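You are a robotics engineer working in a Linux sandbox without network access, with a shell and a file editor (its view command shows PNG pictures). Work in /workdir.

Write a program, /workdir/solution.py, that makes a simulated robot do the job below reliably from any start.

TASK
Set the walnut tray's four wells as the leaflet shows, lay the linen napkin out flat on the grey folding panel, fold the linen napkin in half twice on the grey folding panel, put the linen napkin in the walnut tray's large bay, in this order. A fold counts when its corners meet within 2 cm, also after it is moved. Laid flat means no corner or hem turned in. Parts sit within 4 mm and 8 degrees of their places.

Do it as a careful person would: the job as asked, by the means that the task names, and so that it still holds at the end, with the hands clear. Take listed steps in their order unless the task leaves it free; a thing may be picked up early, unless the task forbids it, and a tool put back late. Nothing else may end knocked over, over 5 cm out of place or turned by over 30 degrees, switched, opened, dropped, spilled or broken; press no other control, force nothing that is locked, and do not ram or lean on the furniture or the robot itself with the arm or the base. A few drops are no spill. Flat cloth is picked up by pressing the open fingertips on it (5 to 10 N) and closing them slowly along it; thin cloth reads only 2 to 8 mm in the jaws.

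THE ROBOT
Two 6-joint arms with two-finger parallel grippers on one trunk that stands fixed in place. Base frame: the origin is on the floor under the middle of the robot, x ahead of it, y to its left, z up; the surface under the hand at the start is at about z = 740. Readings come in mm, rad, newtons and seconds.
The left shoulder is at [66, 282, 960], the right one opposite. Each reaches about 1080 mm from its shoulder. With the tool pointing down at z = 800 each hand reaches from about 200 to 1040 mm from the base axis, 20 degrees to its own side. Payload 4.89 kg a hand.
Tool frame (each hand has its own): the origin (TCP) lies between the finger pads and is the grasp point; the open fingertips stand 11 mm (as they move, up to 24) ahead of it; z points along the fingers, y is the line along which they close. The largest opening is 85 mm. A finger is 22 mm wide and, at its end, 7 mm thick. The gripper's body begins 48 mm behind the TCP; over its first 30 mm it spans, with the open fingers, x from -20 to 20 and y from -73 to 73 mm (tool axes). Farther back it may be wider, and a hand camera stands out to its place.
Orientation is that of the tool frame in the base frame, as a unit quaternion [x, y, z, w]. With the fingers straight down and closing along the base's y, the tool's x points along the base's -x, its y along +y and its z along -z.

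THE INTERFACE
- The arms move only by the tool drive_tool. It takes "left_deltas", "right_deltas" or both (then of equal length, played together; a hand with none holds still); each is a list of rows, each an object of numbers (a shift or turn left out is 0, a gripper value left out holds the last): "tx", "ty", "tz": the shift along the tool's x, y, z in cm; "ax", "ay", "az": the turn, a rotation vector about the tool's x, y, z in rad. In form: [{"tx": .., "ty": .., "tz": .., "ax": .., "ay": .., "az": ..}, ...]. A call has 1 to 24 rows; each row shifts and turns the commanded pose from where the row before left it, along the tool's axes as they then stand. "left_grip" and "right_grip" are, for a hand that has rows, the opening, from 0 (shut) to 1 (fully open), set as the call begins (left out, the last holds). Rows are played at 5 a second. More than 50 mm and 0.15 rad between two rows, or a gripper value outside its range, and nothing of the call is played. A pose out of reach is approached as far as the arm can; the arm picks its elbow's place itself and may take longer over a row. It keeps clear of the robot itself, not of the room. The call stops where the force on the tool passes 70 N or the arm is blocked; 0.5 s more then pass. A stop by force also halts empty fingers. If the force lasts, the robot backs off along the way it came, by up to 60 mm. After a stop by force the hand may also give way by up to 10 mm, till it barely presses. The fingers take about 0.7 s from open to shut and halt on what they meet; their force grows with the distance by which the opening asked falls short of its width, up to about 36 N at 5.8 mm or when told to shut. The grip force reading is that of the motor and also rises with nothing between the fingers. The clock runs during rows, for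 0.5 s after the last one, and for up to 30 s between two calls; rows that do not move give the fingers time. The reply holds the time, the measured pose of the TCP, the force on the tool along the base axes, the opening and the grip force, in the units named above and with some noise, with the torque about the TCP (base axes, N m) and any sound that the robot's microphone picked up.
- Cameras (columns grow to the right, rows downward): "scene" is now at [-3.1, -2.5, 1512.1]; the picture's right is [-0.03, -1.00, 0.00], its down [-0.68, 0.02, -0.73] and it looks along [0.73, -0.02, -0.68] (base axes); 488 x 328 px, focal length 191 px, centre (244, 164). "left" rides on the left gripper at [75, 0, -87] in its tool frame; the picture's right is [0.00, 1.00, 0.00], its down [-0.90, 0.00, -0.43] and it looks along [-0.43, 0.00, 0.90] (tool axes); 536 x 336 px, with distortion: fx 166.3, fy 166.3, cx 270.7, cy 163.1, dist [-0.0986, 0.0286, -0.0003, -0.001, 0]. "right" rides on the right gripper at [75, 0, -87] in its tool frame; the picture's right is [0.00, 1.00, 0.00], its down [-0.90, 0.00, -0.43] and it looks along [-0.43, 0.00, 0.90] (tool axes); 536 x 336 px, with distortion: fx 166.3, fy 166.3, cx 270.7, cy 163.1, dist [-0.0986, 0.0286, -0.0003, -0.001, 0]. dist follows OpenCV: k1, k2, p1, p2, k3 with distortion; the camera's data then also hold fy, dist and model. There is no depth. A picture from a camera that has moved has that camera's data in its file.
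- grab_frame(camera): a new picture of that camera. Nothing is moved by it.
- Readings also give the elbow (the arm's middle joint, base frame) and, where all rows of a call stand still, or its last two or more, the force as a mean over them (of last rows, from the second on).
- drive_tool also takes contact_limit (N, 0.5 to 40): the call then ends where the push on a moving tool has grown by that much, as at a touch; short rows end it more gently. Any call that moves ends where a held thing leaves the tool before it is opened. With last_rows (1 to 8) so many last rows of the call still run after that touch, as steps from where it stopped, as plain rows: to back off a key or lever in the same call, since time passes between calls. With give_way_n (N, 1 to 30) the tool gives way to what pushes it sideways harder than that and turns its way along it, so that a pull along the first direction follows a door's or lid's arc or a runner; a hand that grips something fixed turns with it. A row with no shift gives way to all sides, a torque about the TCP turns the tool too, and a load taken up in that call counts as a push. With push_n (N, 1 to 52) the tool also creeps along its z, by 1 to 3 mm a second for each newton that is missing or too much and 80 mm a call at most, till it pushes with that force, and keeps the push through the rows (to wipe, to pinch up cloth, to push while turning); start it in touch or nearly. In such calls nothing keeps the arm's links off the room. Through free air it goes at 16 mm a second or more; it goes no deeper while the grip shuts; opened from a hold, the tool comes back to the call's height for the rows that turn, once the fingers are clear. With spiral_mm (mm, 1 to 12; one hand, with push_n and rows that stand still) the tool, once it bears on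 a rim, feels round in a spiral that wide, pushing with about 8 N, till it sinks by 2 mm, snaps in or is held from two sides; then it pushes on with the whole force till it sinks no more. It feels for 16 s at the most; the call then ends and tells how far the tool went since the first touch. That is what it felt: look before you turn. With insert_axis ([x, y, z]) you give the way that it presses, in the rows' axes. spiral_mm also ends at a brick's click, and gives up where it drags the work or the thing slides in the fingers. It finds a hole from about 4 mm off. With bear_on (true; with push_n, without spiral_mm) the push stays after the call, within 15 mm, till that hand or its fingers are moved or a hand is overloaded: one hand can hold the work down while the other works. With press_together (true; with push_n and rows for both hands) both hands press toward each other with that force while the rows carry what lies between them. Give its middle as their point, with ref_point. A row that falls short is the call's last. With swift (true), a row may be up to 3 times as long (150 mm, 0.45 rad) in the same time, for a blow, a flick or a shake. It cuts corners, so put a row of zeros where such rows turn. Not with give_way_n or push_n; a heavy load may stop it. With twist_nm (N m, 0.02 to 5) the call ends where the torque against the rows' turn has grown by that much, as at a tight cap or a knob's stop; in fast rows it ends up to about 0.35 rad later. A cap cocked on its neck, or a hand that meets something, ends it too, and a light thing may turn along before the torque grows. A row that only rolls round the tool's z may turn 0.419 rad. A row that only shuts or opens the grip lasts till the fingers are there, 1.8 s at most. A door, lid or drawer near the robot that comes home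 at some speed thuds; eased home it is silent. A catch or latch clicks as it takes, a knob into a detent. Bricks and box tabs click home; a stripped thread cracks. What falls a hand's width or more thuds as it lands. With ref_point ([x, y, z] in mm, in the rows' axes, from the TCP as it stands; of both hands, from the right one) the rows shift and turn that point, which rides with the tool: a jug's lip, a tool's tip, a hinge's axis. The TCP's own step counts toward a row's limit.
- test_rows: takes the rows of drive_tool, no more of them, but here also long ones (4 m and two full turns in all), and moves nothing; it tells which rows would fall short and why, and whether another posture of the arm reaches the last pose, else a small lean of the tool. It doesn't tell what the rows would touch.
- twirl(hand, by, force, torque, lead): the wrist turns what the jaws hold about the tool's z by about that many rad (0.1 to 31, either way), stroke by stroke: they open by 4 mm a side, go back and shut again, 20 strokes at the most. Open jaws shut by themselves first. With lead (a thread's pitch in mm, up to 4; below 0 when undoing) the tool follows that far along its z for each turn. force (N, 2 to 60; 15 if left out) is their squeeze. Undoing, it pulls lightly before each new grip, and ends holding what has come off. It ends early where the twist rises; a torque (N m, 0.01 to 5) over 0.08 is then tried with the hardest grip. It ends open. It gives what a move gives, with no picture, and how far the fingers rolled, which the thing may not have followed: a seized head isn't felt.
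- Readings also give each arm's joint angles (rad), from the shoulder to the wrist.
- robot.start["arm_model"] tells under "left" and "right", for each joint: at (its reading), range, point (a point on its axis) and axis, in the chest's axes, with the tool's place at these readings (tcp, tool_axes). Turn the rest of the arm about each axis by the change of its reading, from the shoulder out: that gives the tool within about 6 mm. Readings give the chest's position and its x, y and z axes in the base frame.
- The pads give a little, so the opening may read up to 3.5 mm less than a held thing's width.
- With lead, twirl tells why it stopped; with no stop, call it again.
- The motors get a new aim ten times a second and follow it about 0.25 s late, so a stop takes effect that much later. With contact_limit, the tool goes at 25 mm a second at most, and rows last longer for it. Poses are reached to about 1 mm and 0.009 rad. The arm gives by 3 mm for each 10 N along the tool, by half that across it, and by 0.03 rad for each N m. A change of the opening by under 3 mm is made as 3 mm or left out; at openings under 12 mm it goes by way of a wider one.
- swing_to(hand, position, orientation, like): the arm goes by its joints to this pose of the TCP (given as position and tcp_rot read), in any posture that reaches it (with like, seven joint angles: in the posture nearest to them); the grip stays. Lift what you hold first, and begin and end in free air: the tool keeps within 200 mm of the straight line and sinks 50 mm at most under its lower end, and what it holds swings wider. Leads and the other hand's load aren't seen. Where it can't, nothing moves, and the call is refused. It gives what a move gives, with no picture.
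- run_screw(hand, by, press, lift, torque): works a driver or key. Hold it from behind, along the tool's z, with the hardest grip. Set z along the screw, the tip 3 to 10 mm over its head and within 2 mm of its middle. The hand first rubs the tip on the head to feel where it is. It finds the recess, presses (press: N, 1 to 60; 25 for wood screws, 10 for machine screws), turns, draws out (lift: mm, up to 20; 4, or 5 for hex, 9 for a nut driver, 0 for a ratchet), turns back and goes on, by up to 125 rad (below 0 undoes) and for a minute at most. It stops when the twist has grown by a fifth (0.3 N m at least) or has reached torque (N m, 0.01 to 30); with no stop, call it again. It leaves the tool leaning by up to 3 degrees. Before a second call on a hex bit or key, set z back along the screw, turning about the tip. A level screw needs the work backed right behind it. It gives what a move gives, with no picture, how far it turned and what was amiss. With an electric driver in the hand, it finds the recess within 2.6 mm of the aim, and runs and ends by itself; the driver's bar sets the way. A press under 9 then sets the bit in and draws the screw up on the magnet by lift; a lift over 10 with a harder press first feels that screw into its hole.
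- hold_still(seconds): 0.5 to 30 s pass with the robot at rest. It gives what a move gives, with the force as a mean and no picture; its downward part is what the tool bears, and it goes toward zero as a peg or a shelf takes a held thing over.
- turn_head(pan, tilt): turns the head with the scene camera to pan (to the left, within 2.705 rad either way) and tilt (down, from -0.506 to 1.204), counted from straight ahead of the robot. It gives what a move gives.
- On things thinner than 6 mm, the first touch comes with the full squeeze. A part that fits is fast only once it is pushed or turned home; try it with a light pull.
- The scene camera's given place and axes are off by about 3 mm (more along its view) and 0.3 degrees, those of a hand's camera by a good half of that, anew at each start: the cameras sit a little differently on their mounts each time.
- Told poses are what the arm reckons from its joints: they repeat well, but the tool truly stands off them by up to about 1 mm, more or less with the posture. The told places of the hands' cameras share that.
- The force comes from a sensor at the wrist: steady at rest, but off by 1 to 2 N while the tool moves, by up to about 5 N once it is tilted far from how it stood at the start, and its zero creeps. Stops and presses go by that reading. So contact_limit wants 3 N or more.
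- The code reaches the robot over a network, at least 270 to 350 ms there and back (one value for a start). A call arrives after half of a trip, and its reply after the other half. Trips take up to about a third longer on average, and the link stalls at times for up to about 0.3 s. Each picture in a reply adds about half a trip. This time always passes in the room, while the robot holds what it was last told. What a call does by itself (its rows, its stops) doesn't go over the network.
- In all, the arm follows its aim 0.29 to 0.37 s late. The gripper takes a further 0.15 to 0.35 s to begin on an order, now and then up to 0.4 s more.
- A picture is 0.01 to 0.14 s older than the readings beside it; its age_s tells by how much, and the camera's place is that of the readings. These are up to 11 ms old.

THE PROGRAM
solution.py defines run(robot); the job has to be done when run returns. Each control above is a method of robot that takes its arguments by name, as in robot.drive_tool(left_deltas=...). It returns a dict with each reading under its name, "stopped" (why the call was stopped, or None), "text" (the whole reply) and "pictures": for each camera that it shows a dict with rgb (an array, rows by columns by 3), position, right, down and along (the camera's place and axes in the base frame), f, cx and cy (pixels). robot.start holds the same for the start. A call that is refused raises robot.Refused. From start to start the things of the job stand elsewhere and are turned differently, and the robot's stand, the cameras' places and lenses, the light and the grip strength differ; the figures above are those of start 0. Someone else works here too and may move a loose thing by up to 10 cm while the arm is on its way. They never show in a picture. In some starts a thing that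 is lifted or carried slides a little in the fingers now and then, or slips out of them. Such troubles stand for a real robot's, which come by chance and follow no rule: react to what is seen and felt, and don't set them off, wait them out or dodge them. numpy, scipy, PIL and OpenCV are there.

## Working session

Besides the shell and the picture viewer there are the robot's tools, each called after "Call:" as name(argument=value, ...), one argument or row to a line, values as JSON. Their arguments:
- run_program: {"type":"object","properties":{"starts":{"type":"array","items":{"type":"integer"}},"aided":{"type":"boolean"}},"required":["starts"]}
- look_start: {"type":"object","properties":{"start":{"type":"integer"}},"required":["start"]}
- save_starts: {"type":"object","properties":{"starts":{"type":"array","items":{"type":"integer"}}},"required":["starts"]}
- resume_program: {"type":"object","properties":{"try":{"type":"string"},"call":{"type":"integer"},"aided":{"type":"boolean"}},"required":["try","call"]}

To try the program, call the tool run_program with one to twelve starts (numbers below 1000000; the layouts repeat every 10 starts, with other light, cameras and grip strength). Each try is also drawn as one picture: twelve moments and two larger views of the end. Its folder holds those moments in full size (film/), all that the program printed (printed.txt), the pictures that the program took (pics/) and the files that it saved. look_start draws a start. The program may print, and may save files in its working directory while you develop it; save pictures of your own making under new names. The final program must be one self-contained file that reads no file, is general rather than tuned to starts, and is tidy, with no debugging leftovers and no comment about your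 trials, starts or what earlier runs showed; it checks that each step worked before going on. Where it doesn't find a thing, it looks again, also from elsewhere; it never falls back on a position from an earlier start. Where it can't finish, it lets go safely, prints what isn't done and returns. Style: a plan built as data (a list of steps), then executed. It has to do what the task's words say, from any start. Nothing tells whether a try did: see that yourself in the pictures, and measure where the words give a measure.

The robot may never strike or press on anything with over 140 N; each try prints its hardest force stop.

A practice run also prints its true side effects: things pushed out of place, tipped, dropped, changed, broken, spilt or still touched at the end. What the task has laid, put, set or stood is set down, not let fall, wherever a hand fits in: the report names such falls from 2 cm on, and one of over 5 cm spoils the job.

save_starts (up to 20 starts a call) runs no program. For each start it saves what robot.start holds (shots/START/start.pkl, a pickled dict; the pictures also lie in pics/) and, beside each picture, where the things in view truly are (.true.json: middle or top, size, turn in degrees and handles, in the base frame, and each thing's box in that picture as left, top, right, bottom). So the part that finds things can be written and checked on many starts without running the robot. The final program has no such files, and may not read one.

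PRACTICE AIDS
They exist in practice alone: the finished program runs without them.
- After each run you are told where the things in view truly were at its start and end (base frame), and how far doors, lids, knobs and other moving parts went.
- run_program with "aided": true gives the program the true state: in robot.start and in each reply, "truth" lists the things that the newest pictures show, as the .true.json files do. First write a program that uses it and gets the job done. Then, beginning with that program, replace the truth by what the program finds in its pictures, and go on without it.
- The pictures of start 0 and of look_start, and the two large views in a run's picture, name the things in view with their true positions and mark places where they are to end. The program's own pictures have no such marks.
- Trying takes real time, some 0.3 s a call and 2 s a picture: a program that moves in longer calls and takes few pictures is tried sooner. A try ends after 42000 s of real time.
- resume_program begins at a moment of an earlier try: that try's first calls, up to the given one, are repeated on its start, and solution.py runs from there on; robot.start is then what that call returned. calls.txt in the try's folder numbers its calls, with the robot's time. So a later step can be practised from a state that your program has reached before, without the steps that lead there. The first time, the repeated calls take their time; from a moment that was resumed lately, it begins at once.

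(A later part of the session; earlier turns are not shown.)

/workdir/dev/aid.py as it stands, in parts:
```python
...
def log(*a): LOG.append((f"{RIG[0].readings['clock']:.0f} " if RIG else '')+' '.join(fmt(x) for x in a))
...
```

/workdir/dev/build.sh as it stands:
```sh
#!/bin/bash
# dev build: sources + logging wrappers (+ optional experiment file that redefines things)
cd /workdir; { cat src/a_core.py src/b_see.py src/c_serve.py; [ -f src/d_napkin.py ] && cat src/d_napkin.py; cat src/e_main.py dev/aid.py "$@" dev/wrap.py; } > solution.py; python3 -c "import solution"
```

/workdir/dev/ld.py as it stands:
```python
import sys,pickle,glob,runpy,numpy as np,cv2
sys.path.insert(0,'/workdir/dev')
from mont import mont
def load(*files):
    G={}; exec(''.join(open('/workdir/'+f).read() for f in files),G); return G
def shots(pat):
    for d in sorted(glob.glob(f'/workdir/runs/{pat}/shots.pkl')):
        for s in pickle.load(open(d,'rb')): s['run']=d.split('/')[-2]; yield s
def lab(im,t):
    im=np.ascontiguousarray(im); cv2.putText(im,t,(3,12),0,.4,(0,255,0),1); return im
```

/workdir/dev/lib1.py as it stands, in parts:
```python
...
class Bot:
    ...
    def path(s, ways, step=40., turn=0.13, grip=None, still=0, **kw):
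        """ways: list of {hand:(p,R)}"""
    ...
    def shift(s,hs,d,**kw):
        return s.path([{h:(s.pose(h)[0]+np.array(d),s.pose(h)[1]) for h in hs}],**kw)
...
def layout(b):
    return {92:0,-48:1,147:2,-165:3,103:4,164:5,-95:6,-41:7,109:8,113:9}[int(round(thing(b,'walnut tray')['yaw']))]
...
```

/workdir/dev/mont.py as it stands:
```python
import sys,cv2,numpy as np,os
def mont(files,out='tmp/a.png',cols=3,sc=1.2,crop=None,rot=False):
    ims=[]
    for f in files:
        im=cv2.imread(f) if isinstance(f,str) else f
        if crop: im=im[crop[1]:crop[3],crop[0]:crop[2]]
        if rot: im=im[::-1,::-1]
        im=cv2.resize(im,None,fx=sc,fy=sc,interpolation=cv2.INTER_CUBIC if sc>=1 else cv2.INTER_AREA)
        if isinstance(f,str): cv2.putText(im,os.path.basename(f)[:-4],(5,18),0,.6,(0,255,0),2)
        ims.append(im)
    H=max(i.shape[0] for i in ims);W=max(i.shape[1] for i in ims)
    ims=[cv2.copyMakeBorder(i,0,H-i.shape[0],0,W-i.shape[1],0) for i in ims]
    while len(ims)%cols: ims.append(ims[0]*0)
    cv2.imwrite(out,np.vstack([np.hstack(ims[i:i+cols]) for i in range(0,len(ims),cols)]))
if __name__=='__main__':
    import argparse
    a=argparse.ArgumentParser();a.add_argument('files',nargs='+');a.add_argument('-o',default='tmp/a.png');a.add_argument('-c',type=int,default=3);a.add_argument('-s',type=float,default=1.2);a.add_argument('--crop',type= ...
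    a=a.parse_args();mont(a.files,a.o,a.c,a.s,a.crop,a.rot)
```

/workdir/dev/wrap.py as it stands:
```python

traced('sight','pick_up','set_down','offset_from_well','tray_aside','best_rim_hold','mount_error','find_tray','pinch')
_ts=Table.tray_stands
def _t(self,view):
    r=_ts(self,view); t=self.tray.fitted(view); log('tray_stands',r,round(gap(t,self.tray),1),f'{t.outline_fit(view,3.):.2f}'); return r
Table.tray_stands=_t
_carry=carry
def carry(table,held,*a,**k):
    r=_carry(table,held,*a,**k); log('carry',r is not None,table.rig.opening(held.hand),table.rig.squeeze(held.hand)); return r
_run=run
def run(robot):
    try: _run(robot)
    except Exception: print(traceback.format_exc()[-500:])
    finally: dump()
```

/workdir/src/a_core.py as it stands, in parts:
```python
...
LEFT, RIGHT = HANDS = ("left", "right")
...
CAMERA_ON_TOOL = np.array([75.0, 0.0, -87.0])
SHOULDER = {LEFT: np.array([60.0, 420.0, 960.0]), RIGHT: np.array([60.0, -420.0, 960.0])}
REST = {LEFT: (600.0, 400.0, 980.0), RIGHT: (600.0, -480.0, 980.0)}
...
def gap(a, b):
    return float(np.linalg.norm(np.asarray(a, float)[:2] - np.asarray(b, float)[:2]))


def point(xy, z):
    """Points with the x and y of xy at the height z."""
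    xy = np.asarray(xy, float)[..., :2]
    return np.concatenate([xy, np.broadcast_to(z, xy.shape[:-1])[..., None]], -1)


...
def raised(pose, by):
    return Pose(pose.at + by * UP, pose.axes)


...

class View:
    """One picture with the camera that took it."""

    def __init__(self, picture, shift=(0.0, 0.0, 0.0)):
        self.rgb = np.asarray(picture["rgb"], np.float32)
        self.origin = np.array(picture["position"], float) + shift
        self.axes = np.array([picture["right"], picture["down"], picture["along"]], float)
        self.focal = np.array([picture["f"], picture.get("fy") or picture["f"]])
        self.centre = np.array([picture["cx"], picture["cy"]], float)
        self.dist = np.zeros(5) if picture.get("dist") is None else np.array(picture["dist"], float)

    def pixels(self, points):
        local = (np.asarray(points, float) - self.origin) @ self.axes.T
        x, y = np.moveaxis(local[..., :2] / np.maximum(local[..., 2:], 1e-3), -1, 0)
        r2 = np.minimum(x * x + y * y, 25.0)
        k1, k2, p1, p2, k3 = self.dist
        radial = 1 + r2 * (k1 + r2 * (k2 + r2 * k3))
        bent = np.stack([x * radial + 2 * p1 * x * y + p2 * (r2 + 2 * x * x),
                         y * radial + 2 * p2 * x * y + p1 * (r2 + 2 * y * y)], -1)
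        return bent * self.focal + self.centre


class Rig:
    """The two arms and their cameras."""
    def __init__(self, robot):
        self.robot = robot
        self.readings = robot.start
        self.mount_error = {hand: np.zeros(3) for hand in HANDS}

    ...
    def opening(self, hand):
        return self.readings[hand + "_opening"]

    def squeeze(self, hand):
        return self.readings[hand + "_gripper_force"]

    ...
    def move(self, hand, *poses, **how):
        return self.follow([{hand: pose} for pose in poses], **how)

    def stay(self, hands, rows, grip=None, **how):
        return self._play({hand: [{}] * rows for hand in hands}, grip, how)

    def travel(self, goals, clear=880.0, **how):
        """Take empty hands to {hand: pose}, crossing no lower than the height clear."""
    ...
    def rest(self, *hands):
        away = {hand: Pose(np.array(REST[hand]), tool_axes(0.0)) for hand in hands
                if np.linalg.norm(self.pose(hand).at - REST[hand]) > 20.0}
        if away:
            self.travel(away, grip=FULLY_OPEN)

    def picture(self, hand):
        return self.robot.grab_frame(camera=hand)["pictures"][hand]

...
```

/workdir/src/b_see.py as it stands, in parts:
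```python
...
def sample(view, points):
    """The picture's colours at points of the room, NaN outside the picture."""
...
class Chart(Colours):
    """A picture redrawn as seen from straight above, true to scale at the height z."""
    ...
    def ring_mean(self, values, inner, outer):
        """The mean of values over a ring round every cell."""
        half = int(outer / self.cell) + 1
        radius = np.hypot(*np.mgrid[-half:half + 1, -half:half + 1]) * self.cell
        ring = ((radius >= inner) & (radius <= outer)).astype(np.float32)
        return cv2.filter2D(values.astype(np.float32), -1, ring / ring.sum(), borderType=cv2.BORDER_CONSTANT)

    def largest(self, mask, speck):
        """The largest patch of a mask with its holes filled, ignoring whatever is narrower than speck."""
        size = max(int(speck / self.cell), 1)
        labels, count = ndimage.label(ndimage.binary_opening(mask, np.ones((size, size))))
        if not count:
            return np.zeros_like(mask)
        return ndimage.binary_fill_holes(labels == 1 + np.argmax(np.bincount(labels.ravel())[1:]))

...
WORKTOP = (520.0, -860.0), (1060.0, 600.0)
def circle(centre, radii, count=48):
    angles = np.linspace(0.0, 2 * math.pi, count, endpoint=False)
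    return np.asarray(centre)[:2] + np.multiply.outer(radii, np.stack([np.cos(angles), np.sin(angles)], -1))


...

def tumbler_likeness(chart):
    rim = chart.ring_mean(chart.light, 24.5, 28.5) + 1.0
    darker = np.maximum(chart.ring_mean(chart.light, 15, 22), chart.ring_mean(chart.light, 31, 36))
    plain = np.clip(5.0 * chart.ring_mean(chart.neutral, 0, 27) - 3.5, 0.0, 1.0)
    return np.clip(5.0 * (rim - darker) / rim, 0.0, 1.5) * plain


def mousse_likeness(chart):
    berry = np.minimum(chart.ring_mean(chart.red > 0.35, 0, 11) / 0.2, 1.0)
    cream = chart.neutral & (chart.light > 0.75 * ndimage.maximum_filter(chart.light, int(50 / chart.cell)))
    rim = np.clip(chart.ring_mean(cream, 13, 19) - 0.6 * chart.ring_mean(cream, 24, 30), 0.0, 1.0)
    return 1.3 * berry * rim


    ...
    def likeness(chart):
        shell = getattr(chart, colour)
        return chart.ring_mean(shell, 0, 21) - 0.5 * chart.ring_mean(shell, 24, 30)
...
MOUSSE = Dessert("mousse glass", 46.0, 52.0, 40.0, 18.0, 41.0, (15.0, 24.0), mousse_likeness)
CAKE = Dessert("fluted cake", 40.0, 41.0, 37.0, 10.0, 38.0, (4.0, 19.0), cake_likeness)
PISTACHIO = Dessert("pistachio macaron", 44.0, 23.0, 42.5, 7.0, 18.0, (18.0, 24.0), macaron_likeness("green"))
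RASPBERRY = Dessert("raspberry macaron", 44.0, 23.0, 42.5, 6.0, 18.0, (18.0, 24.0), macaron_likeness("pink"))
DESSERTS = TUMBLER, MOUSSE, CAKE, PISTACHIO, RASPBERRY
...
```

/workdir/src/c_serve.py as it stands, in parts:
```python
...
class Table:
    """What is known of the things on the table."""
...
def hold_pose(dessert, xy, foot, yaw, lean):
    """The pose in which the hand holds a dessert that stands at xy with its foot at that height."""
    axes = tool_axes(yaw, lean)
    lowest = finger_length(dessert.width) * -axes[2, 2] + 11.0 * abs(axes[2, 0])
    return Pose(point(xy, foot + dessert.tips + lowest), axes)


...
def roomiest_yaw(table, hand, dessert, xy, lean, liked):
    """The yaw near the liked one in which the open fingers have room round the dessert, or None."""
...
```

Call:
resume_program(
  try="019_start58",
  call=142,
  aided=true,
)

```text
start 58: the program ran to its end; ended at 374 s after 91 calls; force stops 0; side effects: gourmand macaron broken; picture: runs/020_start58/film.png
truly, at the start (base frame, mm): walnut tray middle [816.0, -458.0, 748.0], turned 109.0 degrees; espresso tumbler middle [789.0, 337.0, 773.0], turned -90.0 degrees; mousse glass middle [599.0, 54.0, 766.0], turned 38.0 degrees; fluted cake middle [695.0, 462.0, 760.0], turned 17.0 degrees; pistachio macaron middle [692.0, 348.0, 756.0], turned -86.0 degrees; raspberry macaron middle [627.0, 279.0, 755.0], turned 132.0 degrees; linen napkin middle [982.0, 348.0, 749.0], its own corners [[939.0, 210.0, 741.0], [831.0, 276.0, 741.0], [968.0, 517.0, 741.0], [1094.0, 436.0, 741.0]], 48% lying open; grey folding panel top [830.0, -50.0, 740.0], turned 0.0 degrees; walnut tray's large bay top [780.0, -470.0, 747.0], turned 109.0 degrees; slate platter middle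 [730.0, 272.0, 742.0], turned -90.0 degrees
truly, at the end (base frame, mm): walnut tray middle [816.0, -458.0, 748.0], turned 109.0 degrees; espresso tumbler middle [956.0, -508.0, 775.0], turned -92.0 degrees; mousse glass middle [936.0, -447.0, 773.0], turned 43.0 degrees; fluted cake middle [918.0, -390.0, 767.0], turned 16.0 degrees; pistachio macaron middle [3200.0, 5150.0, -59989.0], turned -86.0 degrees; raspberry macaron middle [627.0, 279.0, 755.0], turned 132.0 degrees; linen napkin middle [982.0, 348.0, 749.0], its own corners [[939.0, 210.0, 741.0], [831.0, 276.0, 741.0], [968.0, 517.0, 741.0], [1094.0, 436.0, 741.0]], 48% lying open; grey folding panel top [830.0, -50.0, 740.0], turned 0.0 degrees; walnut tray's large bay top [780.0, -470.0, 747.0], turned 109.0 degrees; slate platter middle [730.0, 272.0, 742.0], turned -90.0 degrees; leaflet middle [1147.0, -249.0, 873.0], turned -87.0 degrees
begin 63.9/0.1 [691.2 347.9 773.8]
47.5:48.0/0.0,48.0/0.2 42.5:43.1/0.2,43.1/0.0 47.5:48.0/0.0,48.0/0.0 42.5:43.1/0.1,43.1/0.1 47.5:48.0/0.1,48.0/0.1 42.5:43.1/0.1,43.1/0.1 47.5:48.0/0.2,48.0/0.1 43:43.1/0.1,43.1/0.0 47.5:48.0/0.0,48.0/0.0 43.5:44.0/0.2,44.0/0.1 47.5:48.0/0.1,48.0/0.1 44:44.0/0.1,44.0/0.0 50:49.9/0.1,49.9/0.0 42.5:43.1/0.1,43.1/0.0 64:63.9/0.0,63.9/0.0 42.5:43.1/0.0,43.1/0.1 64:63.9/0.0,63.9/0.0
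44.4:44.0/0.1,44.0/0.1 z756
44:44.0/0.0,44.0/0.0 z756
43.6:44.0/0.0,44.0/0.1 z756
43.3:44.0/1.5,44.0/2.0 z756
43:44.0/0.2,44.0/0.1 z756
42.7:44.0/2.3,44.0/1.6 z756
42.4:41.9/0.0!,41.9/0.0 z-59989
42.1:41.9/0.0,41.9/0.1 z-59989
41.8:41.9/0.1,41.9/0.1 z-59989
41.5:41.2/0.0,41.2/0.0 z-59989
41.2:41.2/0.0,41.2/0.1 z-59989
```

```bash
cd /workdir && cat > dev/g2.py <<'E'

def run(robot):
    rig=Rig(robot); L=layout(); rig.rest(RIGHT); h=LEFT
    for d,a0,n,da in ((MOUSSE,46,14,.3),(PISTACHIO,44,22,.15),(RASPBERRY,44,22,.15),(CAKE,39.5,22,.3)):
        t=TRUTH[d.name]; xy=np.array(t['centre'][:2]); tb=Table(rig); tb.places={o:np.array(TRUTH[o.name]['centre'][:2]) for o in DESSERTS}
        if t['tilt']>3: continue
        yaw=roomiest_yaw(tb,h,d,xy,0,0)
        if yaw is None: continue
        p=hold_pose(d,xy,t['foot_top_z'][0],yaw,0); o=[]
        rig.travel({h:raised(p,45)},clear=848,grip=d.width+20); rig.picture(h)
        xy=np.array(TRUTH[d.name]['centre'][:2]); p=hold_pose(d,xy,TRUTH[d.name]['foot_top_z'][0],yaw,0); rig.move(h,raised(p,45),p,step=15)
        for i in range(n):
            a=a0-i*da
            rig.stay([h],1,grip=a0+4); s=rig.stay([h],1,grip=a); f1=rig.squeeze(h); rig.stay([h],1)
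            o.append(f"{a:.2f}:{rig.opening(h)}/{f1},{rig.squeeze(h)}{'!' if s else ''}")
            if s:
                rig.picture(h)
                if TRUTH[d.name]['centre'][2]<0: o.append('BROKE'); break
        rig.stay([h],1,grip=d.width+15); rig.picture(h)
        log(d.name[:4],*o,TRUTH[d.name]['centre'][2])
E
dev/build.sh dev/g2.py
```

```text
(no output)
```

Call:
run_program(
  starts=[60,62,64,66,63],
  aided=true,
)

```text
start 60: the program ran to its end; ended at 348 s after 245 calls; force stops 0; side effects: gourmand macaron top broken; picture: runs/021_start60/film.png
truly, at the start (base frame, mm): walnut tray middle [814.0, -429.0, 748.0], turned 92.0 degrees; espresso tumbler middle [742.0, 311.0, 773.0], turned -92.0 degrees; mousse glass middle [641.0, 291.0, 771.0], turned -137.0 degrees; fluted cake middle [738.0, 148.0, 765.0], turned -48.0 degrees; pistachio macaron middle [805.0, 165.0, 756.0], turned -179.0 degrees; raspberry macaron middle [764.0, 431.0, 751.0], turned -95.0 degrees; linen napkin middle [1008.0, 349.0, 749.0], its own corners [[986.0, 214.0, 741.0], [872.0, 244.0, 742.0], [1000.0, 499.0, 777.0], [1082.0, 463.0, 741.0]], 45% lying open; grey folding panel top [830.0, -100.0, 740.0], turned 0.0 degrees; walnut tray's large bay top [776.0, -431.0, 747.0], turned 92.0 degrees; slate platter middle [730.0, 215.0, 742.0], turned -90.0 degrees
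truly, at the end (base frame, mm): walnut tray middle [814.0, -429.0, 748.0], turned 92.0 degrees; espresso tumbler middle [742.0, 311.0, 773.0], turned -92.0 degrees; mousse glass middle [641.0, 291.0, 771.0], turned -137.0 degrees; fluted cake middle [738.0, 148.0, 765.0], turned -49.0 degrees; pistachio macaron middle [805.0, 165.0, 756.0], turned -178.0 degrees; raspberry macaron middle [4200.0, 5100.0, -59989.0], turned -96.0 degrees; linen napkin middle [1008.0, 349.0, 749.0], its own corners [[986.0, 214.0, 741.0], [872.0, 244.0, 742.0], [1000.0, 499.0, 777.0], [1082.0, 463.0, 741.0]], 45% lying open; grey folding panel top [830.0, -100.0, 740.0], turned 0.0 degrees; walnut tray's large bay top [776.0, -431.0, 747.0], turned 92.0 degrees; slate platter middle [730.0, 215.0, 742.0], turned -90.0 degrees

start 62: the program ran to its end; ended at 365 s after 253 calls; force stops 0; side effects: gourmand canele broken; gourmand macaron top broken; picture: runs/021_start62/film.png
truly, at the start (base frame, mm): walnut tray middle [864.0, -445.0, 748.0], turned 147.0 degrees; espresso tumbler middle [759.0, 170.0, 773.0], turned -72.0 degrees; mousse glass middle [687.0, 55.0, 771.0], turned -111.0 degrees; fluted cake middle [657.0, 146.0, 765.0], turned 28.0 degrees; pistachio macaron middle [782.0, 32.0, 756.0], turned -172.0 degrees; raspberry macaron middle [762.0, 287.0, 751.0], turned -29.0 degrees; linen napkin middle [960.0, 204.0, 749.0], its own corners [[986.0, 64.0, 741.0], [855.0, 73.0, 743.0], [875.0, 351.0, 741.0], [1062.0, 333.0, 741.0]], 47% lying open; grey folding panel top [830.0, -200.0, 740.0], turned 0.0 degrees; walnut tray's large bay top [844.0, -476.0, 747.0], turned 147.0 degrees; slate platter middle [717.0, 128.0, 742.0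], turned -89.0 degrees
truly, at the end (base frame, mm): walnut tray middle [864.0, -445.0, 748.0], turned 147.0 degrees; espresso tumbler middle [759.0, 170.0, 773.0], turned -72.0 degrees; mousse glass middle [687.0, 55.0, 771.0], turned -111.0 degrees; fluted cake middle [657.0, 146.0, 765.0], turned 31.0 degrees; pistachio macaron middle [782.0, 32.0, 756.0], turned -171.0 degrees; raspberry macaron middle [4200.0, 5000.0, -59989.0], turned -30.0 degrees; linen napkin middle [960.0, 204.0, 749.0], its own corners [[986.0, 64.0, 741.0], [855.0, 73.0, 743.0], [875.0, 351.0, 741.0], [1062.0, 333.0, 741.0]], 47% lying open; grey folding panel top [830.0, -200.0, 740.0], turned 0.0 degrees; walnut tray's large bay top [844.0, -476.0, 747.0], turned 147.0 degrees; slate platter middle [717.0, 128.0, 742.0], turned -89.0 degrees

start 64: the program ran to its end; ended at 378 s after 253 calls; force stops 0; side effects: gourmand canele broken; gourmand macaron top broken; picture: runs/021_start64/film.png
truly, at the start (base frame, mm): walnut tray middle [831.0, -428.0, 748.0], turned 103.0 degrees; espresso tumbler middle [789.0, 310.0, 773.0], turned 23.0 degrees; mousse glass middle [645.0, 137.0, 771.0], turned 39.0 degrees; fluted cake middle [797.0, 220.0, 765.0], turned 148.0 degrees; pistachio macaron middle [643.0, 223.0, 756.0], turned 111.0 degrees; raspberry macaron middle [724.0, 409.0, 751.0], turned 125.0 degrees; linen napkin middle [983.0, 324.0, 749.0], its own corners [[999.0, 182.0, 741.0], [868.0, 201.0, 742.0], [905.0, 474.0, 741.0], [1053.0, 450.0, 741.0]], 48% lying open; grey folding panel top [830.0, -100.0, 740.0], turned 0.0 degrees; walnut tray's large bay top [794.0, -437.0, 747.0], turned 103.0 degrees; slate platter middle [716.0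, 220.0, 742.0], turned -95.0 degrees
truly, at the end (base frame, mm): walnut tray middle [831.0, -428.0, 748.0], turned 103.0 degrees; espresso tumbler middle [789.0, 310.0, 773.0], turned 23.0 degrees; mousse glass middle [645.0, 137.0, 771.0], turned 39.0 degrees; fluted cake middle [798.0, 221.0, 765.0], turned 151.0 degrees; pistachio macaron middle [642.0, 223.0, 756.0], turned 109.0 degrees; raspberry macaron middle [4200.0, 5100.0, -59989.0], turned 124.0 degrees; linen napkin middle [983.0, 324.0, 749.0], its own corners [[999.0, 182.0, 741.0], [868.0, 201.0, 742.0], [905.0, 474.0, 741.0], [1053.0, 450.0, 741.0]], 48% lying open; grey folding panel top [830.0, -100.0, 740.0], turned 0.0 degrees; walnut tray's large bay top [794.0, -437.0, 747.0], turned 103.0 degrees; slate platter middle [716.0, 220.0, 742.0], turned -95.0 degrees

start 66: the program ran to its end; ended at 383 s after 268 calls; force stops 0; side effects: gourmand canele broken; picture: runs/021_start66/film.png
truly, at the start (base frame, mm): walnut tray middle [848.0, -434.0, 748.0], turned -95.0 degrees; espresso tumbler middle [689.0, 170.0, 773.0], turned -63.0 degrees; mousse glass middle [649.0, 73.0, 771.0], turned -56.0 degrees; fluted cake middle [645.0, 261.0, 760.0], turned 33.0 degrees; pistachio macaron middle [768.0, 23.0, 756.0], turned 18.0 degrees; raspberry macaron middle [715.0, 279.0, 751.0], turned 82.0 degrees; linen napkin middle [1011.0, 180.0, 751.0], its own corners [[1025.0, 38.0, 741.0], [896.0, 54.0, 742.0], [937.0, 335.0, 741.0], [1088.0, 306.0, 742.0]], 47% lying open; grey folding panel top [830.0, -200.0, 740.0], turned 0.0 degrees; walnut tray's large bay top [886.0, -438.0, 747.0], turned -95.0 degrees; slate platter middle [723.0, 110.0, 742.0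], turned -89.0 degrees
truly, at the end (base frame, mm): walnut tray middle [848.0, -434.0, 748.0], turned -95.0 degrees; espresso tumbler middle [689.0, 170.0, 773.0], turned -63.0 degrees; mousse glass middle [649.0, 73.0, 771.0], turned -56.0 degrees; fluted cake middle [644.0, 260.0, 760.0], turned 34.0 degrees; pistachio macaron middle [768.0, 22.0, 756.0], turned 17.0 degrees; raspberry macaron middle [715.0, 279.0, 751.0], turned 82.0 degrees; linen napkin middle [1011.0, 180.0, 751.0], its own corners [[1025.0, 38.0, 741.0], [896.0, 54.0, 742.0], [937.0, 335.0, 741.0], [1088.0, 306.0, 742.0]], 47% lying open; grey folding panel top [830.0, -200.0, 740.0], turned 0.0 degrees; walnut tray's large bay top [886.0, -438.0, 747.0], turned -95.0 degrees; slate platter middle [723.0, 110.0, 742.0], turned -89.0 degrees

start 63: the program ran to its end; ended at 322 s after 219 calls; force stops 0; side effects: gourmand macaron broken; gourmand macaron top broken; picture: runs/021_start63/film.png
truly, at the start (base frame, mm): walnut tray middle [772.0, -373.0, 748.0], turned -165.0 degrees; espresso tumbler middle [630.0, 159.0, 773.0], turned -65.0 degrees; mousse glass middle [868.0, 385.0, 766.0], turned -80.0 degrees; fluted cake middle [795.0, 299.0, 765.0], turned -19.0 degrees; pistachio macaron middle [800.0, 197.0, 756.0], turned 2.0 degrees; raspberry macaron middle [770.0, 423.0, 751.0], turned -126.0 degrees; linen napkin middle [999.0, 253.0, 750.0], its own corners [[973.0, 112.0, 741.0], [855.0, 163.0, 742.0], [1002.0, 404.0, 778.0], [1095.0, 357.0, 741.0]], 44% lying open; grey folding panel top [830.0, -100.0, 740.0], turned 0.0 degrees; walnut tray's large bay top [782.0, -410.0, 747.0], turned -165.0 degrees
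truly, at the end (base frame, mm): walnut tray middle [772.0, -373.0, 748.0], turned -165.0 degrees; espresso tumbler middle [630.0, 159.0, 773.0], turned -65.0 degrees; mousse glass middle [868.0, 385.0, 766.0], turned -80.0 degrees; fluted cake middle [795.0, 298.0, 765.0], turned -18.0 degrees; pistachio macaron middle [3200.0, 5100.0, -59989.0], turned 2.0 degrees; raspberry macaron middle [4200.0, 5100.0, -59989.0], turned -126.0 degrees; linen napkin middle [999.0, 253.0, 750.0], its own corners [[973.0, 112.0, 741.0], [855.0, 163.0, 742.0], [1002.0, 404.0, 778.0], [1095.0, 357.0, 741.0]], 44% lying open; grey folding panel top [830.0, -100.0, 740.0], turned 0.0 degrees; walnut tray's large bay top [782.0, -410.0, 747.0], turned -165.0 degrees; slate platter middle [715.0, 230.0, 742.0], turned -90.0 degrees
```

```bash
cd /workdir && for s in runs/021_*; do echo $s; grep -v -E "pic#|STOP" $s/log.txt; done
```

```text
runs/021_start60
70 mous 46.00:46.4/0.1,0.0 45.70:46.4/0.1,0.0 45.40:45.2/0.1,0.2 45.10:45.2/0.1,0.3 44.80:45.2/0.0,0.2 44.50:45.2/2.1,1.3 44.20:45.2/2.0,2.5 43.90:45.2/2.2,2.7 43.60:45.2/27.9,28.3 43.30:45.2/18.1,18.1 43.00:45.2/18.2,18.2 42.70:45.2/18.4,18.2 42.40:45.2/18.4,18.3 42.10:45.2/18.8,17.8 771.0
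172 pist 44.00:44.0/0.1,0.1 43.85:44.0/0.1,0.1 43.70:44.0/0.0,0.2 43.55:44.0/0.0,0.0 43.40:44.0/0.1,0.1 43.25:44.0/1.5,1.5 43.10:44.0/0.6,0.3 42.95:44.0/1.8,2.9 42.80:44.0/2.6,2.7 42.65:44.0/2.7,2.4 42.50:44.0/2.8,2.9 42.35:44.0/2.3,2.8 42.20:44.0/3.4,3.6 42.05:44.0/3.3,3.9 41.90:44.0/6.0,5.8 41.75:44.0/7.3,7.2 41.60:44.0/6.1,5.8 41.45:44.0/5.3,6.1 41.30:44.0/5.7,5.8 41.15:44.0/5.6,6.1 41.00:44.0/7.9,8.3 40.85:44.0/8.4,8.4 756.0
244 rasp 44.00:44.0/0.1,0.0 43.85:44.0/0.0,0.0 43.70:44.0/0.3,0.0 43.55:43.6/0.8,1.5 43.40:43.6/0.1,0.4 43.25:43.6/0.5,0.1 43.10:43.6/2.2,1.4 42.95:43.6/0.7,0.9 42.80:43.6/2.6,2.3 42.65:43.6/2.6,2.8 42.50:43.6/2.2,3.0 42.35:43.6/2.8,2.7 42.20:43.6/2.2,2.9 42.05:43.6/3.0,2.3 41.90:42.0/0.0,0.0! BROKE -59989.0
348 flut 39.50:40.4/0.6,1.0 39.20:39.6/0.3,0.7 38.90:39.2/1.5,0.6 38.60:39.2/0.3,0.8! 38.30:38.8/1.4,1.3 38.00:38.0/1.8,1.9 37.70:38.4/1.5,1.4 37.40:38.0/1.2,1.1 37.10:37.6/1.0,2.1 36.80:37.6/1.9,1.6 36.50:37.2/2.1,2.2 36.20:37.2/2.5,2.6 35.90:37.2/2.2,2.8 35.60:37.2/2.4,2.6 35.30:36.4/4.2,3.6 35.00:36.4/3.2,3.2 34.70:36.0/4.1,4.1 34.40:36.0/3.1,3.5 34.10:37.6/9.3,9.8 33.80:35.6/4.5,4.2 33.50:35.6/4.9,4.9 33.20:35.2/5.3,5.3 765.0
runs/021_start62
73 mous 46.00:46.4/0.1,0.0 45.70:46.4/0.1,0.1 45.40:45.2/0.0,0.1 45.10:45.2/0.0,0.0 44.80:45.2/0.2,0.1 44.50:45.2/1.9,2.0 44.20:45.2/2.9,3.5 43.90:45.2/3.8,3.6 43.60:45.2/0.0,19.4! 43.30:45.2/17.4,17.0 43.00:45.2/17.2,17.7 42.70:45.2/17.4,17.1 42.40:45.2/18.3,18.4 42.10:45.2/18.0,18.3 771.0
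176 pist 44.00:44.1/0.1,0.1 43.85:44.1/0.0,0.0 43.70:44.1/0.1,0.1 43.55:44.1/0.1,0.0 43.40:43.7/0.6,0.9 43.25:43.7/0.1,0.3 43.10:43.7/0.0,0.0 42.95:43.7/0.1,0.0 42.80:43.7/2.7,2.5 42.65:43.7/0.4,0.1 42.50:43.7/3.0,2.9 42.35:43.7/3.4,3.7 42.20:43.7/3.8,4.1 42.05:43.7/3.4,3.7 41.90:43.7/3.7,4.2 41.75:43.7/4.4,4.5 41.60:43.3/4.7,4.8 41.45:43.3/4.7,4.6 41.30:43.3/7.4,7.2 41.15:43.3/7.6,7.7 41.00:43.3/7.6,7.6 40.85:43.3/7.8,8.0 756.0
255 rasp 44.00:43.7/0.1,0.0 43.85:43.7/0.0,0.0 43.70:43.7/0.0,0.0 43.55:43.7/0.1,0.1 43.40:43.7/0.1,0.2 43.25:43.7/0.1,0.0 43.10:43.7/2.0,2.7 42.95:43.7/0.7,0.4 42.80:43.7/3.0,3.0 42.65:43.7/3.9,4.0 42.50:43.7/4.0,3.6 42.35:43.7/3.5,3.7 42.20:43.7/4.1,3.6 42.05:43.7/4.3,3.8 41.90:43.7/3.9,3.9 41.75:40.3/0.1,0.0! BROKE -59989.0
365 flut 39.50:39.5/1.7,0.8 39.20:39.9/1.1,1.3 38.90:39.1/0.9,1.3 38.60:38.8/1.9,1.6 38.30:38.4/1.4,1.8! 38.00:37.6/2.4,2.5 37.70:38.0/1.7,1.7 37.40:37.6/0.4,0.9! 37.10:38.0/0.1,0.6! 36.80:37.2/1.3,0.8 36.50:36.9/1.3,1.4 36.20:36.1/2.9,3.1 35.90:36.5/1.9,1.9 35.60:35.7/1.6,1.3! 35.30:35.7/1.3,1.3! 35.00:35.0/2.2,2.3 34.70:35.3/2.0,2.1 34.40:34.6/2.6,2.3 34.10:35.3/2.1,1.7 33.80:35.0/2.2,2.4 33.50:34.6/2.0,3.1 33.20:33.8/2.5,2.6 765.0
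runs/021_start63
72 mous 46.00:46.4/0.0,0.0 45.70:46.4/0.0,0.0 45.40:45.1/0.1,0.1 45.10:45.1/0.0,0.1 44.80:45.1/0.0,0.1 44.50:44.5/0.4,0.4 44.20:44.5/0.5,0.1 43.90:44.5/2.4,3.0 43.60:44.5/0.9,1.4 43.30:44.5/2.9,3.1 43.00:44.5/3.3,3.8 42.70:44.5/19.8,19.9 42.40:44.5/20.8,20.6 42.10:44.5/21.0,20.9 766.0
134 pist 44.00:44.5/0.0,0.1 43.85:44.5/0.2,0.0 43.70:44.2/1.4,1.4 43.55:44.2/0.3,1.0 43.40:44.2/0.1,0.1 43.25:44.2/2.6,3.1 43.10:44.2/1.1,0.9 42.95:44.2/3.8,2.9 42.80:44.2/3.8,4.3 42.65:44.2/4.0,4.1 42.50:44.2/4.2,3.9 42.35:41.9/0.1,0.1! BROKE -59989.0
213 rasp 44.00:44.2/0.0,0.0 43.85:44.2/0.1,0.0 43.70:44.2/0.1,0.0 43.55:44.2/0.0,0.1 43.40:43.5/0.8,0.9 43.25:43.5/0.3,0.2 43.10:43.5/0.1,0.0 42.95:43.5/0.1,0.1 42.80:43.5/0.1,0.0 42.65:43.2/2.7,2.9 42.50:43.2/0.6,0.6 42.35:43.2/3.4,3.3 42.20:43.2/3.4,3.9 42.05:43.2/3.9,4.1 41.90:43.2/4.6,4.4 41.75:43.2/0.1,0.1! BROKE -59989.0
321 flut 39.50:40.3/0.3,0.3 39.20:39.7/0.4,0.8 38.90:38.1/2.0,1.8 38.60:39.0/1.1,0.8 38.30:37.8/2.2,2.5 38.00:37.8/2.5,2.2 37.70:38.1/1.0,1.8 37.40:37.1/3.3,3.4 37.10:37.8/2.1,2.3 36.80:38.1/1.0,1.0! 36.50:35.8/2.6,3.5 36.20:35.8/2.2,2.7 35.90:36.5/1.7,2.3 35.60:35.2/3.4,3.7 35.30:34.9/4.3,4.3 35.00:34.9/4.4,4.1 34.70:35.5/3.5,3.9 34.40:35.5/2.8,3.8 34.10:35.2/3.9,3.5 33.80:35.2/3.1,3.5 33.50:33.6/6.8,7.0 33.20:34.6/5.3,4.8 765.0
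runs/021_start64
72 mous 46.00:46.4/0.0,0.1 45.70:46.4/0.0,0.0 45.40:45.2/0.0,0.0 45.10:45.2/0.2,0.0 44.80:45.2/0.1,0.1 44.50:44.4/0.4,0.3 44.20:44.4/0.0,0.1 43.90:44.4/0.0,0.1 43.60:44.4/2.2,2.9 43.30:44.4/3.6,4.2 43.00:44.4/4.1,4.5 42.70:44.4/20.1,19.8 42.40:44.4/20.2,20.3 42.10:44.9/19.6,20.7 771.0
181 pist 44.00:43.5/0.0,0.1 43.85:43.5/0.1,0.0 43.70:43.5/0.1,0.0 43.55:43.5/0.0,0.1 43.40:43.5/0.0,0.0 43.25:43.5/0.1,0.0 43.10:43.5/0.0,0.0 42.95:43.5/2.5,2.6 42.80:43.5/1.0,1.4 42.65:43.5/3.3,3.1 42.50:43.5/4.2,4.0 42.35:43.5/3.9,4.0 42.20:43.5/3.7,3.6 42.05:43.5/4.2,4.0 41.90:43.5/5.4,5.3 41.75:43.5/8.3,8.3 41.60:43.5/8.3,8.3 41.45:43.5/10.6,10.9 41.30:43.5/10.6,10.4 41.15:43.5/9.0,9.0 41.00:43.5/7.8,8.7 40.85:43.5/8.3,7.9 756.0
266 rasp 44.00:44.0/0.1,0.1 43.85:44.0/0.1,0.1 43.70:44.0/0.0,0.1 43.55:44.0/0.0,0.1 43.40:44.0/0.0,0.0 43.25:43.2/1.6,1.0 43.10:43.2/0.3,0.3 42.95:43.2/0.2,0.0 42.80:43.2/0.0,0.0 42.65:43.2/0.0,0.0 42.50:43.2/3.3,2.5 42.35:43.2/0.5,0.5 42.20:43.2/2.9,3.1 42.05:43.2/3.8,3.6 41.90:43.2/3.9,3.9 41.75:43.2/3.6,3.8 41.60:40.0/0.1,0.1! BROKE -59989.0
377 flut 39.50:40.0/0.2,0.3 39.20:39.6/0.6,0.7 38.90:39.6/0.8,0.6 38.60:38.8/0.6,0.8 38.30:37.2/2.2,2.3 38.00:38.1/0.1,0.7! 37.70:38.4/0.7,0.8 37.40:37.6/1.4,0.2 37.10:36.0/1.6,2.0 36.80:37.2/1.1,0.6 36.50:35.5/1.3,1.5 36.20:36.7/0.1,0.4! 35.90:36.0/1.2,0.4 35.60:36.4/0.9,0.8 35.30:35.5/1.2,1.0 35.00:34.0/1.7,1.6 34.70:35.2/0.7,0.8 34.40:34.3/1.9,1.9 34.10:33.7/1.9,2.2 33.80:34.0/2.1,1.4 33.50:33.7/0.7,2.0! 33.20:32.0/2.0,2.1 765.0
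runs/021_start66
68 mous 46.00:46.2/0.0,0.0 45.70:46.2/0.0,0.0 45.40:45.1/0.0,0.1 45.10:45.1/0.1,0.0 44.80:45.1/0.1,0.1 44.50:44.4/0.3,0.1 44.20:44.4/0.2,0.2 43.90:44.4/0.1,0.0 43.60:44.4/1.6,2.4 43.30:44.4/3.1,3.4 43.00:44.4/3.7,2.9 42.70:44.4/17.8,18.1 42.40:44.4/18.2,18.1 42.10:44.4/18.6,17.7 771.0
172 pist 44.00:44.4/0.0,0.0 43.85:44.4/0.1,0.0 43.70:43.7/0.7,0.7 43.55:43.7/0.0,1.2 43.40:43.7/0.1,0.1 43.25:43.7/0.0,0.0 43.10:43.7/2.1,2.6 42.95:43.7/0.1,0.3 42.80:43.7/3.0,2.7 42.65:43.7/3.1,3.0 42.50:43.7/3.0,3.4 42.35:43.7/3.4,3.0 42.20:43.7/3.2,3.2 42.05:43.7/3.3,3.2 41.90:43.7/3.2,4.0 41.75:43.7/5.9,6.0 41.60:43.7/6.2,6.3 41.45:43.7/6.8,6.6 41.30:43.7/7.0,6.8 41.15:43.7/6.9,7.0 41.00:43.7/7.0,6.8 40.85:43.7/6.4,6.5 756.0
273 rasp 44.00:44.0/0.0,0.0 43.85:44.0/0.0,0.1 43.70:44.0/0.1,0.0 43.55:44.0/0.0,0.1 43.40:43.7/0.7,1.2 43.25:43.7/0.1,0.6 43.10:43.7/0.3,0.1 42.95:43.7/0.1,0.0 42.80:43.7/2.1,2.8 42.65:43.7/2.7,2.9 42.50:43.7/3.1,3.7 42.35:43.7/3.4,3.1 42.20:43.7/3.5,3.1 42.05:43.7/3.1,3.2 41.90:43.7/3.1,3.6 41.75:43.7/3.5,3.4 41.60:43.7/6.1,6.2 41.45:43.7/3.6,3.8 41.30:43.7/6.5,6.5 41.15:43.7/6.4,6.6 41.00:43.7/7.0,6.5 40.85:43.7/6.5,6.9 751.0
382 flut 39.50:40.0/0.1,0.1 39.20:39.2/0.5,0.7 38.90:39.6/0.5,1.1 38.60:38.9/0.9,1.0 38.30:39.2/0.0,0.7! 38.00:38.5/1.1,1.2 37.70:38.1/1.5,0.3! 37.40:37.7/1.5,1.4! 37.10:38.1/0.1,1.8! 36.80:37.4/1.8,1.6 36.50:37.4/14.7,1.8 36.20:36.6/1.8,1.6 35.90:36.3/2.4,2.3 35.60:36.3/2.3,1.8 35.30:35.9/2.3,2.6 35.00:35.9/2.7,2.6 34.70:35.5/2.6,2.9 34.40:35.5/2.8,2.6 34.10:35.5/3.1,3.5 33.80:37.4/3.0,2.0 33.50:34.4/2.6,2.4 33.20:34.4/3.2,2.5 760.0
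```

```bash
cd /workdir
ls -la runs/*/*.pkl | awk '{print $5,$9}' | tr '\n' ' '; python3 - <<'E'
import sys; sys.path.insert(0,'dev')
from ld import *
G=load('src/a_core.py','src/b_see.py'); globals().update(G)
import collections
R=collections.defaultdict(list)
for s in shots('019_*'):
    v=View(s['pic']); py=s['truth']['grey folding panel']['top'][1]
    g=np.stack(np.meshgrid(np.arange(660,900,10.),np.arange(py,py+190,10.)),-1)
    c=sample(v,point(g,740)).reshape(-1,3); c=c[np.isfinite(c[:,0])]
    body=v.rgb[285:330,240:300].reshape(-1,3).mean(0)
    if len(c)>400 and s['pose'][0][2]>840 and gap(s['pose'][0],(780,py+100))<330:
        m=np.median(c,0); R[s['run'][-2:],s['cam']].append([*np.log(m[[0,2]]/m[1]),m[1],*np.log(body[[0,2]]/body[1]),body[1]])
for k,v in R.items():
    v=np.array(v); print(k,len(v),np.round(np.median(v,0),2),np.round(v.std(0),2))
E
```

```text
6391570 runs/010_start20/survey.pkl 6391570 runs/010_start21/survey.pkl 6391570 runs/010_start22/survey.pkl 6391570 runs/010_start23/survey.pkl 6391570 runs/010_start24/survey.pkl 6391570 runs/010_start25/survey.pkl 6391014 runs/010_start26/survey.pkl 6391570 runs/010_start27/survey.pkl 6391570 runs/010_start28/survey.pkl 6391570 runs/010_start29/survey.pkl 19538854 runs/015_start30/shots.pkl 16281828 runs/015_start31/shots.pkl 19538829 runs/015_start33/shots.pkl 19538702 runs/015_start37/shots.pkl 19538300 runs/015_start39/shots.pkl 1085369 runs/017_start30/shots.pkl 1085496 runs/017_start33/shots.pkl 1085369 runs/017_start42/shots.pkl 1085369 runs/017_start44/shots.pkl 1085369 runs/017_start46/shots.pkl 8681923 runs/018_start33/shots.pkl 8681923 runs/018_start41/shots.pkl 8681923 runs/018_start46/shots.pkl 40164296 runs/019_start50/shots.pkl 23336023 runs/019_start51/shots.pkl 26592826 runs/019_start52/shots.pkl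 27166876 runs/019_start53/shots.pkl 17910694 runs/019_start54/shots.pkl 25508633 runs/019_start55/shots.pkl 22791061 runs/019_start56/shots.pkl 42870213 runs/019_start57/shots.pkl 31479700 runs/019_start58/shots.pkl 16824764 runs/019_start59/shots.pkl 5970391 runs/020_start58/shots.pkl 5426257 runs/021_start60/shots.pkl 8139312 runs/021_start62/shots.pkl 5969346 runs/021_start63/shots.pkl 6511479 runs/021_start64/shots.pkl 6511479 runs/021_start66/shots.pkl ('50', 'left') 3 [-2.0000e-02  2.0000e-02  1.4827e+02 -0.0000e+00  4.0000e-02  2.8160e+01] [0.   0.   8.57 0.   0.   2.75]
('51', 'left') 2 [-2.0000e-02  5.0000e-02  1.2661e+02  2.0000e-02  8.0000e-02  2.6190e+01] [0.   0.   0.26 0.   0.   0.14]
('51', 'right') 9 [-1.0000e-01  1.0000e-01  1.3027e+02 -1.3000e-01  2.0000e-01  2.8730e+01] [1.000e-02 1.000e-02 7.880e+00 1.000e-02 2.000e-02 1.007e+01]
('52', 'left') 1 [-2.0000e-02  7.0000e-02  1.3698e+02  1.0000e-02  1.2000e-01  2.6330e+01] [0. 0. 0. 0. 0. 0.]
('52', 'right') 40 [-1.0000e-02  4.0000e-02  1.5361e+02  1.0000e-02  6.0000e-02  3.0790e+01] [0.   0.   6.96 0.01 0.01 4.01]
('53', 'left') 1 [-8.0000e-02  1.1000e-01  1.6745e+02 -9.0000e-02  1.6000e-01  3.7140e+01] [0. 0. 0. 0. 0. 0.]
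('53', 'right') 1 [4.0000e-02 2.0000e-02 1.6484e+02 8.0000e-02 2.0000e-02 4.6970e+01] [0. 0. 0. 0. 0. 0.]
('54', 'left') 2 [1.0000e-02 1.0000e-02 1.4876e+02 2.0000e-02 5.0000e-02 2.8730e+01] [0.   0.   9.42 0.   0.   2.32]
('54', 'right') 2 [5.0000e-02 1.0000e-02 1.4422e+02 7.0000e-02 6.0000e-02 3.4670e+01] [0.   0.   0.52 0.   0.01 0.09]
('55', 'left') 2 [2.0000e-02 1.0000e-02 1.2871e+02 3.0000e-02 9.0000e-02 2.5500e+01] [0.   0.   1.7  0.   0.   0.49]
('55', 'right') 7 [ 6.0000e-02 -0.0000e+00  1.4083e+02  1.0000e-01  4.0000e-02  2.9150e+01] [0.01 0.01 3.79 0.01 0.02 1.48]
('56', 'left') 1 [-3.0000e-02  2.0000e-02  1.5539e+02 -2.0000e-02  7.0000e-02  3.2810e+01] [0. 0. 0. 0. 0. 0.]
('56', 'right') 6 [0.000e+00 3.000e-02 8.891e+01 1.000e-02 6.000e-02 3.306e+01] [1.000e-02 3.000e-02 5.712e+01 1.000e-02 1.000e-02 1.160e+00]
('57', 'left') 2 [ 1.0000e-02 -1.0000e-02  1.3948e+02  1.0000e-02  4.0000e-02  2.8630e+01] [0.   0.   3.27 0.   0.   1.23]
('57', 'right') 10 [1.0000e-02 0.0000e+00 1.3606e+02 1.0000e-02 1.0000e-01 2.9910e+01] [1.000e-02 1.000e-02 8.320e+00 3.000e-02 2.000e-02 1.209e+01]
('58', 'left') 2 [-0.000e+00 -1.000e-02  1.284e+02  1.000e-02  2.000e-02  2.947e+01] [0.   0.   3.01 0.   0.   0.84]
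('58', 'right') 2 [-4.0000e-02  4.0000e-02  1.3516e+02 -0.0000e+00  7.0000e-02  3.2470e+01] [0.   0.   1.13 0.   0.   0.07]
('59', 'left') 3 [1.0000e-02 4.0000e-02 1.4289e+02 3.0000e-02 1.2000e-01 3.1010e+01] [0.   0.   4.86 0.   0.   1.08]
('59', 'right') 2 [-7.0000e-02  9.0000e-02  1.5875e+02 -9.0000e-02  1.7000e-01  3.5790e+01] [0.   0.   2.66 0.01 0.   4.64]
```

```bash
cd /workdir && python3 - <<'E'
p='src/a_core.py'; s=open(p).read()
s=s.replace('''    def __init__(self, picture, shift=(0.0, 0.0, 0.0)):
        self.rgb = np.asarray(picture["rgb"], np.float32)
''','''    def __init__(self, picture, shift=(0.0, 0.0, 0.0)):
        self.rgb = white_balanced(np.asarray(picture["rgb"], np.float32))
''')
s=s.replace('''class View:
    """One picture with the camera that took it."""
''','''def white_balanced(rgb):
    """A hand camera's picture without its colour cast, judged by the gripper's body at the lower edge."""
    middle = rgb.shape[1] // 2
    body = rgb[-45:-5, middle - 28:middle + 28].mean(axis=(0, 1)) / GRIPPER_COLOUR
    return rgb * np.clip((body[1] / body) ** 0.8, 0.8, 1.25).astype(np.float32)


class View:
    """One picture with the camera that took it."""
''')
s=s.replace('''SHOULDER = {''','''GRIPPER_COLOUR = np.array([1.01, 1.0, 1.04])
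SHOULDER = {''')
open(p,'w').write(s)
E
python3 - <<'E'
import sys; sys.path.insert(0,'dev')
from ld import *
G=load('src/a_core.py','src/b_see.py'); globals().update(G)
ims=[];rng=np.random.default_rng(0); n=0
for s in shots('01[59]_*'):
    t=s['truth'].get('espresso tumbler')
    if not t or s['cam']=='scene' or s['pose'] is None: continue
    v=View(s['pic']); xy=np.array(t['centre'][:2]); px=v.pixels(point(xy,t['foot_top_z'][1]))
    if not(20<px[0]<516 and 20<px[1]<230) or gap(xy,v.origin)>420 or rng.random()>(.5 if s['tag']=='overviews' else .3 if s['tag']=='sight' else .03): continue
    if s['run'][-2:] in('52','53') and rng.random()>.25: continue
    im=np.nan_to_num(sample(v,point(Chart(v,xy-60,xy+60,0,1).xy,t['foot_top_z'][1]))).clip(0,255).astype(np.uint8)[::-1,::-1,::-1]
    ims.append(lab(im,f"{s['run'][-2:]} {gap(xy,v.origin):.0f} {v.origin[2]:.0f}"))
print(len(ims)); mont(ims[:96],'tmp/a.png',12,1)
E
```

```text
17
```

View /workdir/tmp/a.png

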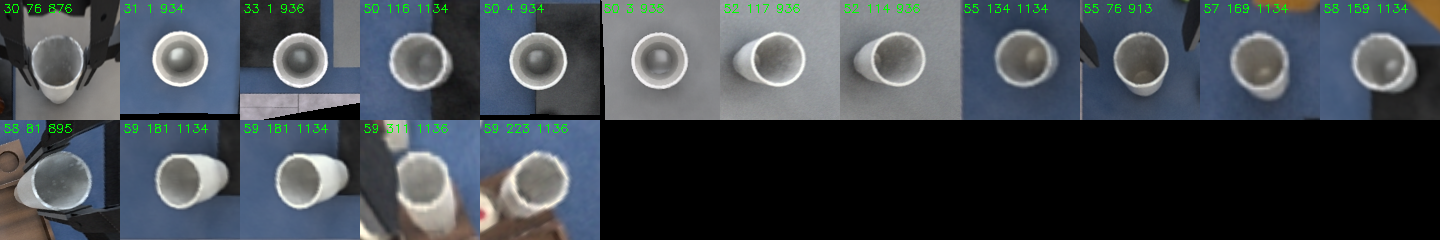

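```bash
cd /workdir && python3 - <<'E'
p='src/b_see.py'; s=open(p).read()
a=s.index('def tumbler_likeness'); b=s.index('def mousse_likeness')
s=s[:a]+'''def tumbler_likeness(chart):
    inside, rim, outside = (chart.all_round(chart.light, radius) + 1.0 for radius in (18.0, 26.0, 33.0))
    hollow, edged = (np.clip(8.0 * (1.0 - darker / rim), -0.5, 1.0).mean(axis=0) for darker in (inside, outside))
    plain = np.clip(5.0 * chart.ring_mean(chart.neutral, 0, 27) - 3.5, 0.0, 1.0)
    return np.maximum(hollow, 0.0) ** 2 * np.clip(edged / 0.7, 0.0, 1.0) * plain


'''+s[b:]
s=s.replace('''    def largest(self, mask, speck):''','''    def all_round(self, values, radius, count=16):
        """The values at that distance from every cell, one layer for each direction."""
        return np.array([ndimage.shift(values, step / self.cell, order=1, mode="nearest")
                         for step in circle((0.0, 0.0), radius, count)])

    def largest(self, mask, speck):''')
open(p,'w').write(s)
E
cat > dev/t6.py <<'E'
import sys; sys.path.insert(0,'dev')
from ld import *
G=load('src/a_core.py','src/b_see.py'); globals().update(G)
import collections,time
R=collections.defaultdict(list); bad=[]
for s in shots(sys.argv[1]):
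    if s['cam']=='scene' or s['pose'] is None or s['tag'] not in('overviews','sight','offset_from_well','pick_up'): continue
    v=View(s['pic'])
    if any(t.get('centre',[0,0,0])[2]<0 for t in s['truth'].values()): continue
    if s['run'][-2:] in('52','53') and s['t']>110: continue
    for d in DESSERTS:
        if d.name not in s['truth']: continue
        t=s['truth'][d.name]; xy=np.array(t['centre'][:2]); foot=t['foot_top_z'][0]
        over=s['tag']=='overviews'
        if not over and gap(xy,v.origin)>110: continue
        if foot>752 and over: continue
        box=WORKTOP if over else (xy-190,xy+190)
        ch=Chart(v,*box,(742.5 if over else foot)+d.face,2. if over else 1.5); L=d.likeness(ch)*(ch.ring_mean(ch.seen,0,24)>.9)
        dist=np.linalg.norm(ch.xy-xy,axis=-1); L=L*(np.linalg.norm(ch.xy-v.origin[:2],axis=-1)<420)
        px=v.pixels(point(xy,foot+d.face)); vis=20<px[0]<516 and 15<px[1]<(200 if over else 215) and gap(xy,v.origin)<400
        if d is PISTACHIO and gap(xy,s['truth'][RASPBERRY.name]['centre'])<20: vis=False
        true=L[dist<12].max(initial=0); F=L*(dist>35); fa=F.max()
        R[d.name[:4],over].append((true if vis else np.nan,fa))
        for kind,c,val in (('miss',xy,true),('false',ch.xy[np.unravel_index(F.argmax(),F.shape)],fa)):
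            if (kind=='miss' and vis and true<.5) or (kind=='false' and fa>.35):
                im=np.nan_to_num(sample(v,point(Chart(v,c-60,c+60,0,1).xy,foot+d.face))).clip(0,255).astype(np.uint8)[::-1,::-1,::-1]
                im=lab(im,f"{s['run'][-2:]}{d.name[:2]} {kind[0]}{val:.2f}"); cv2.putText(im,f"{gap(c,v.origin):.0f} {s['tag'][:4]}",(3,115),0,.4,(0,255,0),1); bad.append(im)
for k,v in sorted(R.items()):
    v=np.array(v); print(k,len(v),'true',np.round(np.nanpercentile(v[:,0],[0,5,50]),2),'false',np.round(np.percentile(v[:,1],[50,95,100]),2))
print(len(bad)); mont(bad[:72],'tmp/a.png',12,1)
E
time python3 dev/t6.py '01[59]_*'
```

```text
('espr', False) 68 true [0.71 1.   1.  ] false [0.16 0.3  0.33]
('espr', True) 47 true [1. 1. 1.] false [0.11 0.22 0.38]
('flut', False) 85 true [0.55 0.63 0.96] false [0.09 0.53 0.74]
('flut', True) 47 true [0.73 0.75 1.  ] false [0.02 0.3  0.39]
('mous', False) 76 true [0.98 1.21 1.29] false [0.18 0.6  0.65]
('mous', True) 47 true [0.   0.8  1.29] false [0.3  0.71 0.72]
('pist', False) 67 true [0.89 0.93 1.  ] false [0.05 0.14 0.16]
('pist', True) 47 true [0.86 0.86 0.91] false [0.03 0.17 0.32]
('rasp', False) 61 true [0.92 0.93 1.  ] false [0.09 0.16 0.17]
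('rasp', True) 47 true [0.8  0.84 0.93] false [0.06 0.19 0.25]
48
real	0m45.043s
user	0m42.735s
sys	0m1.565s
```

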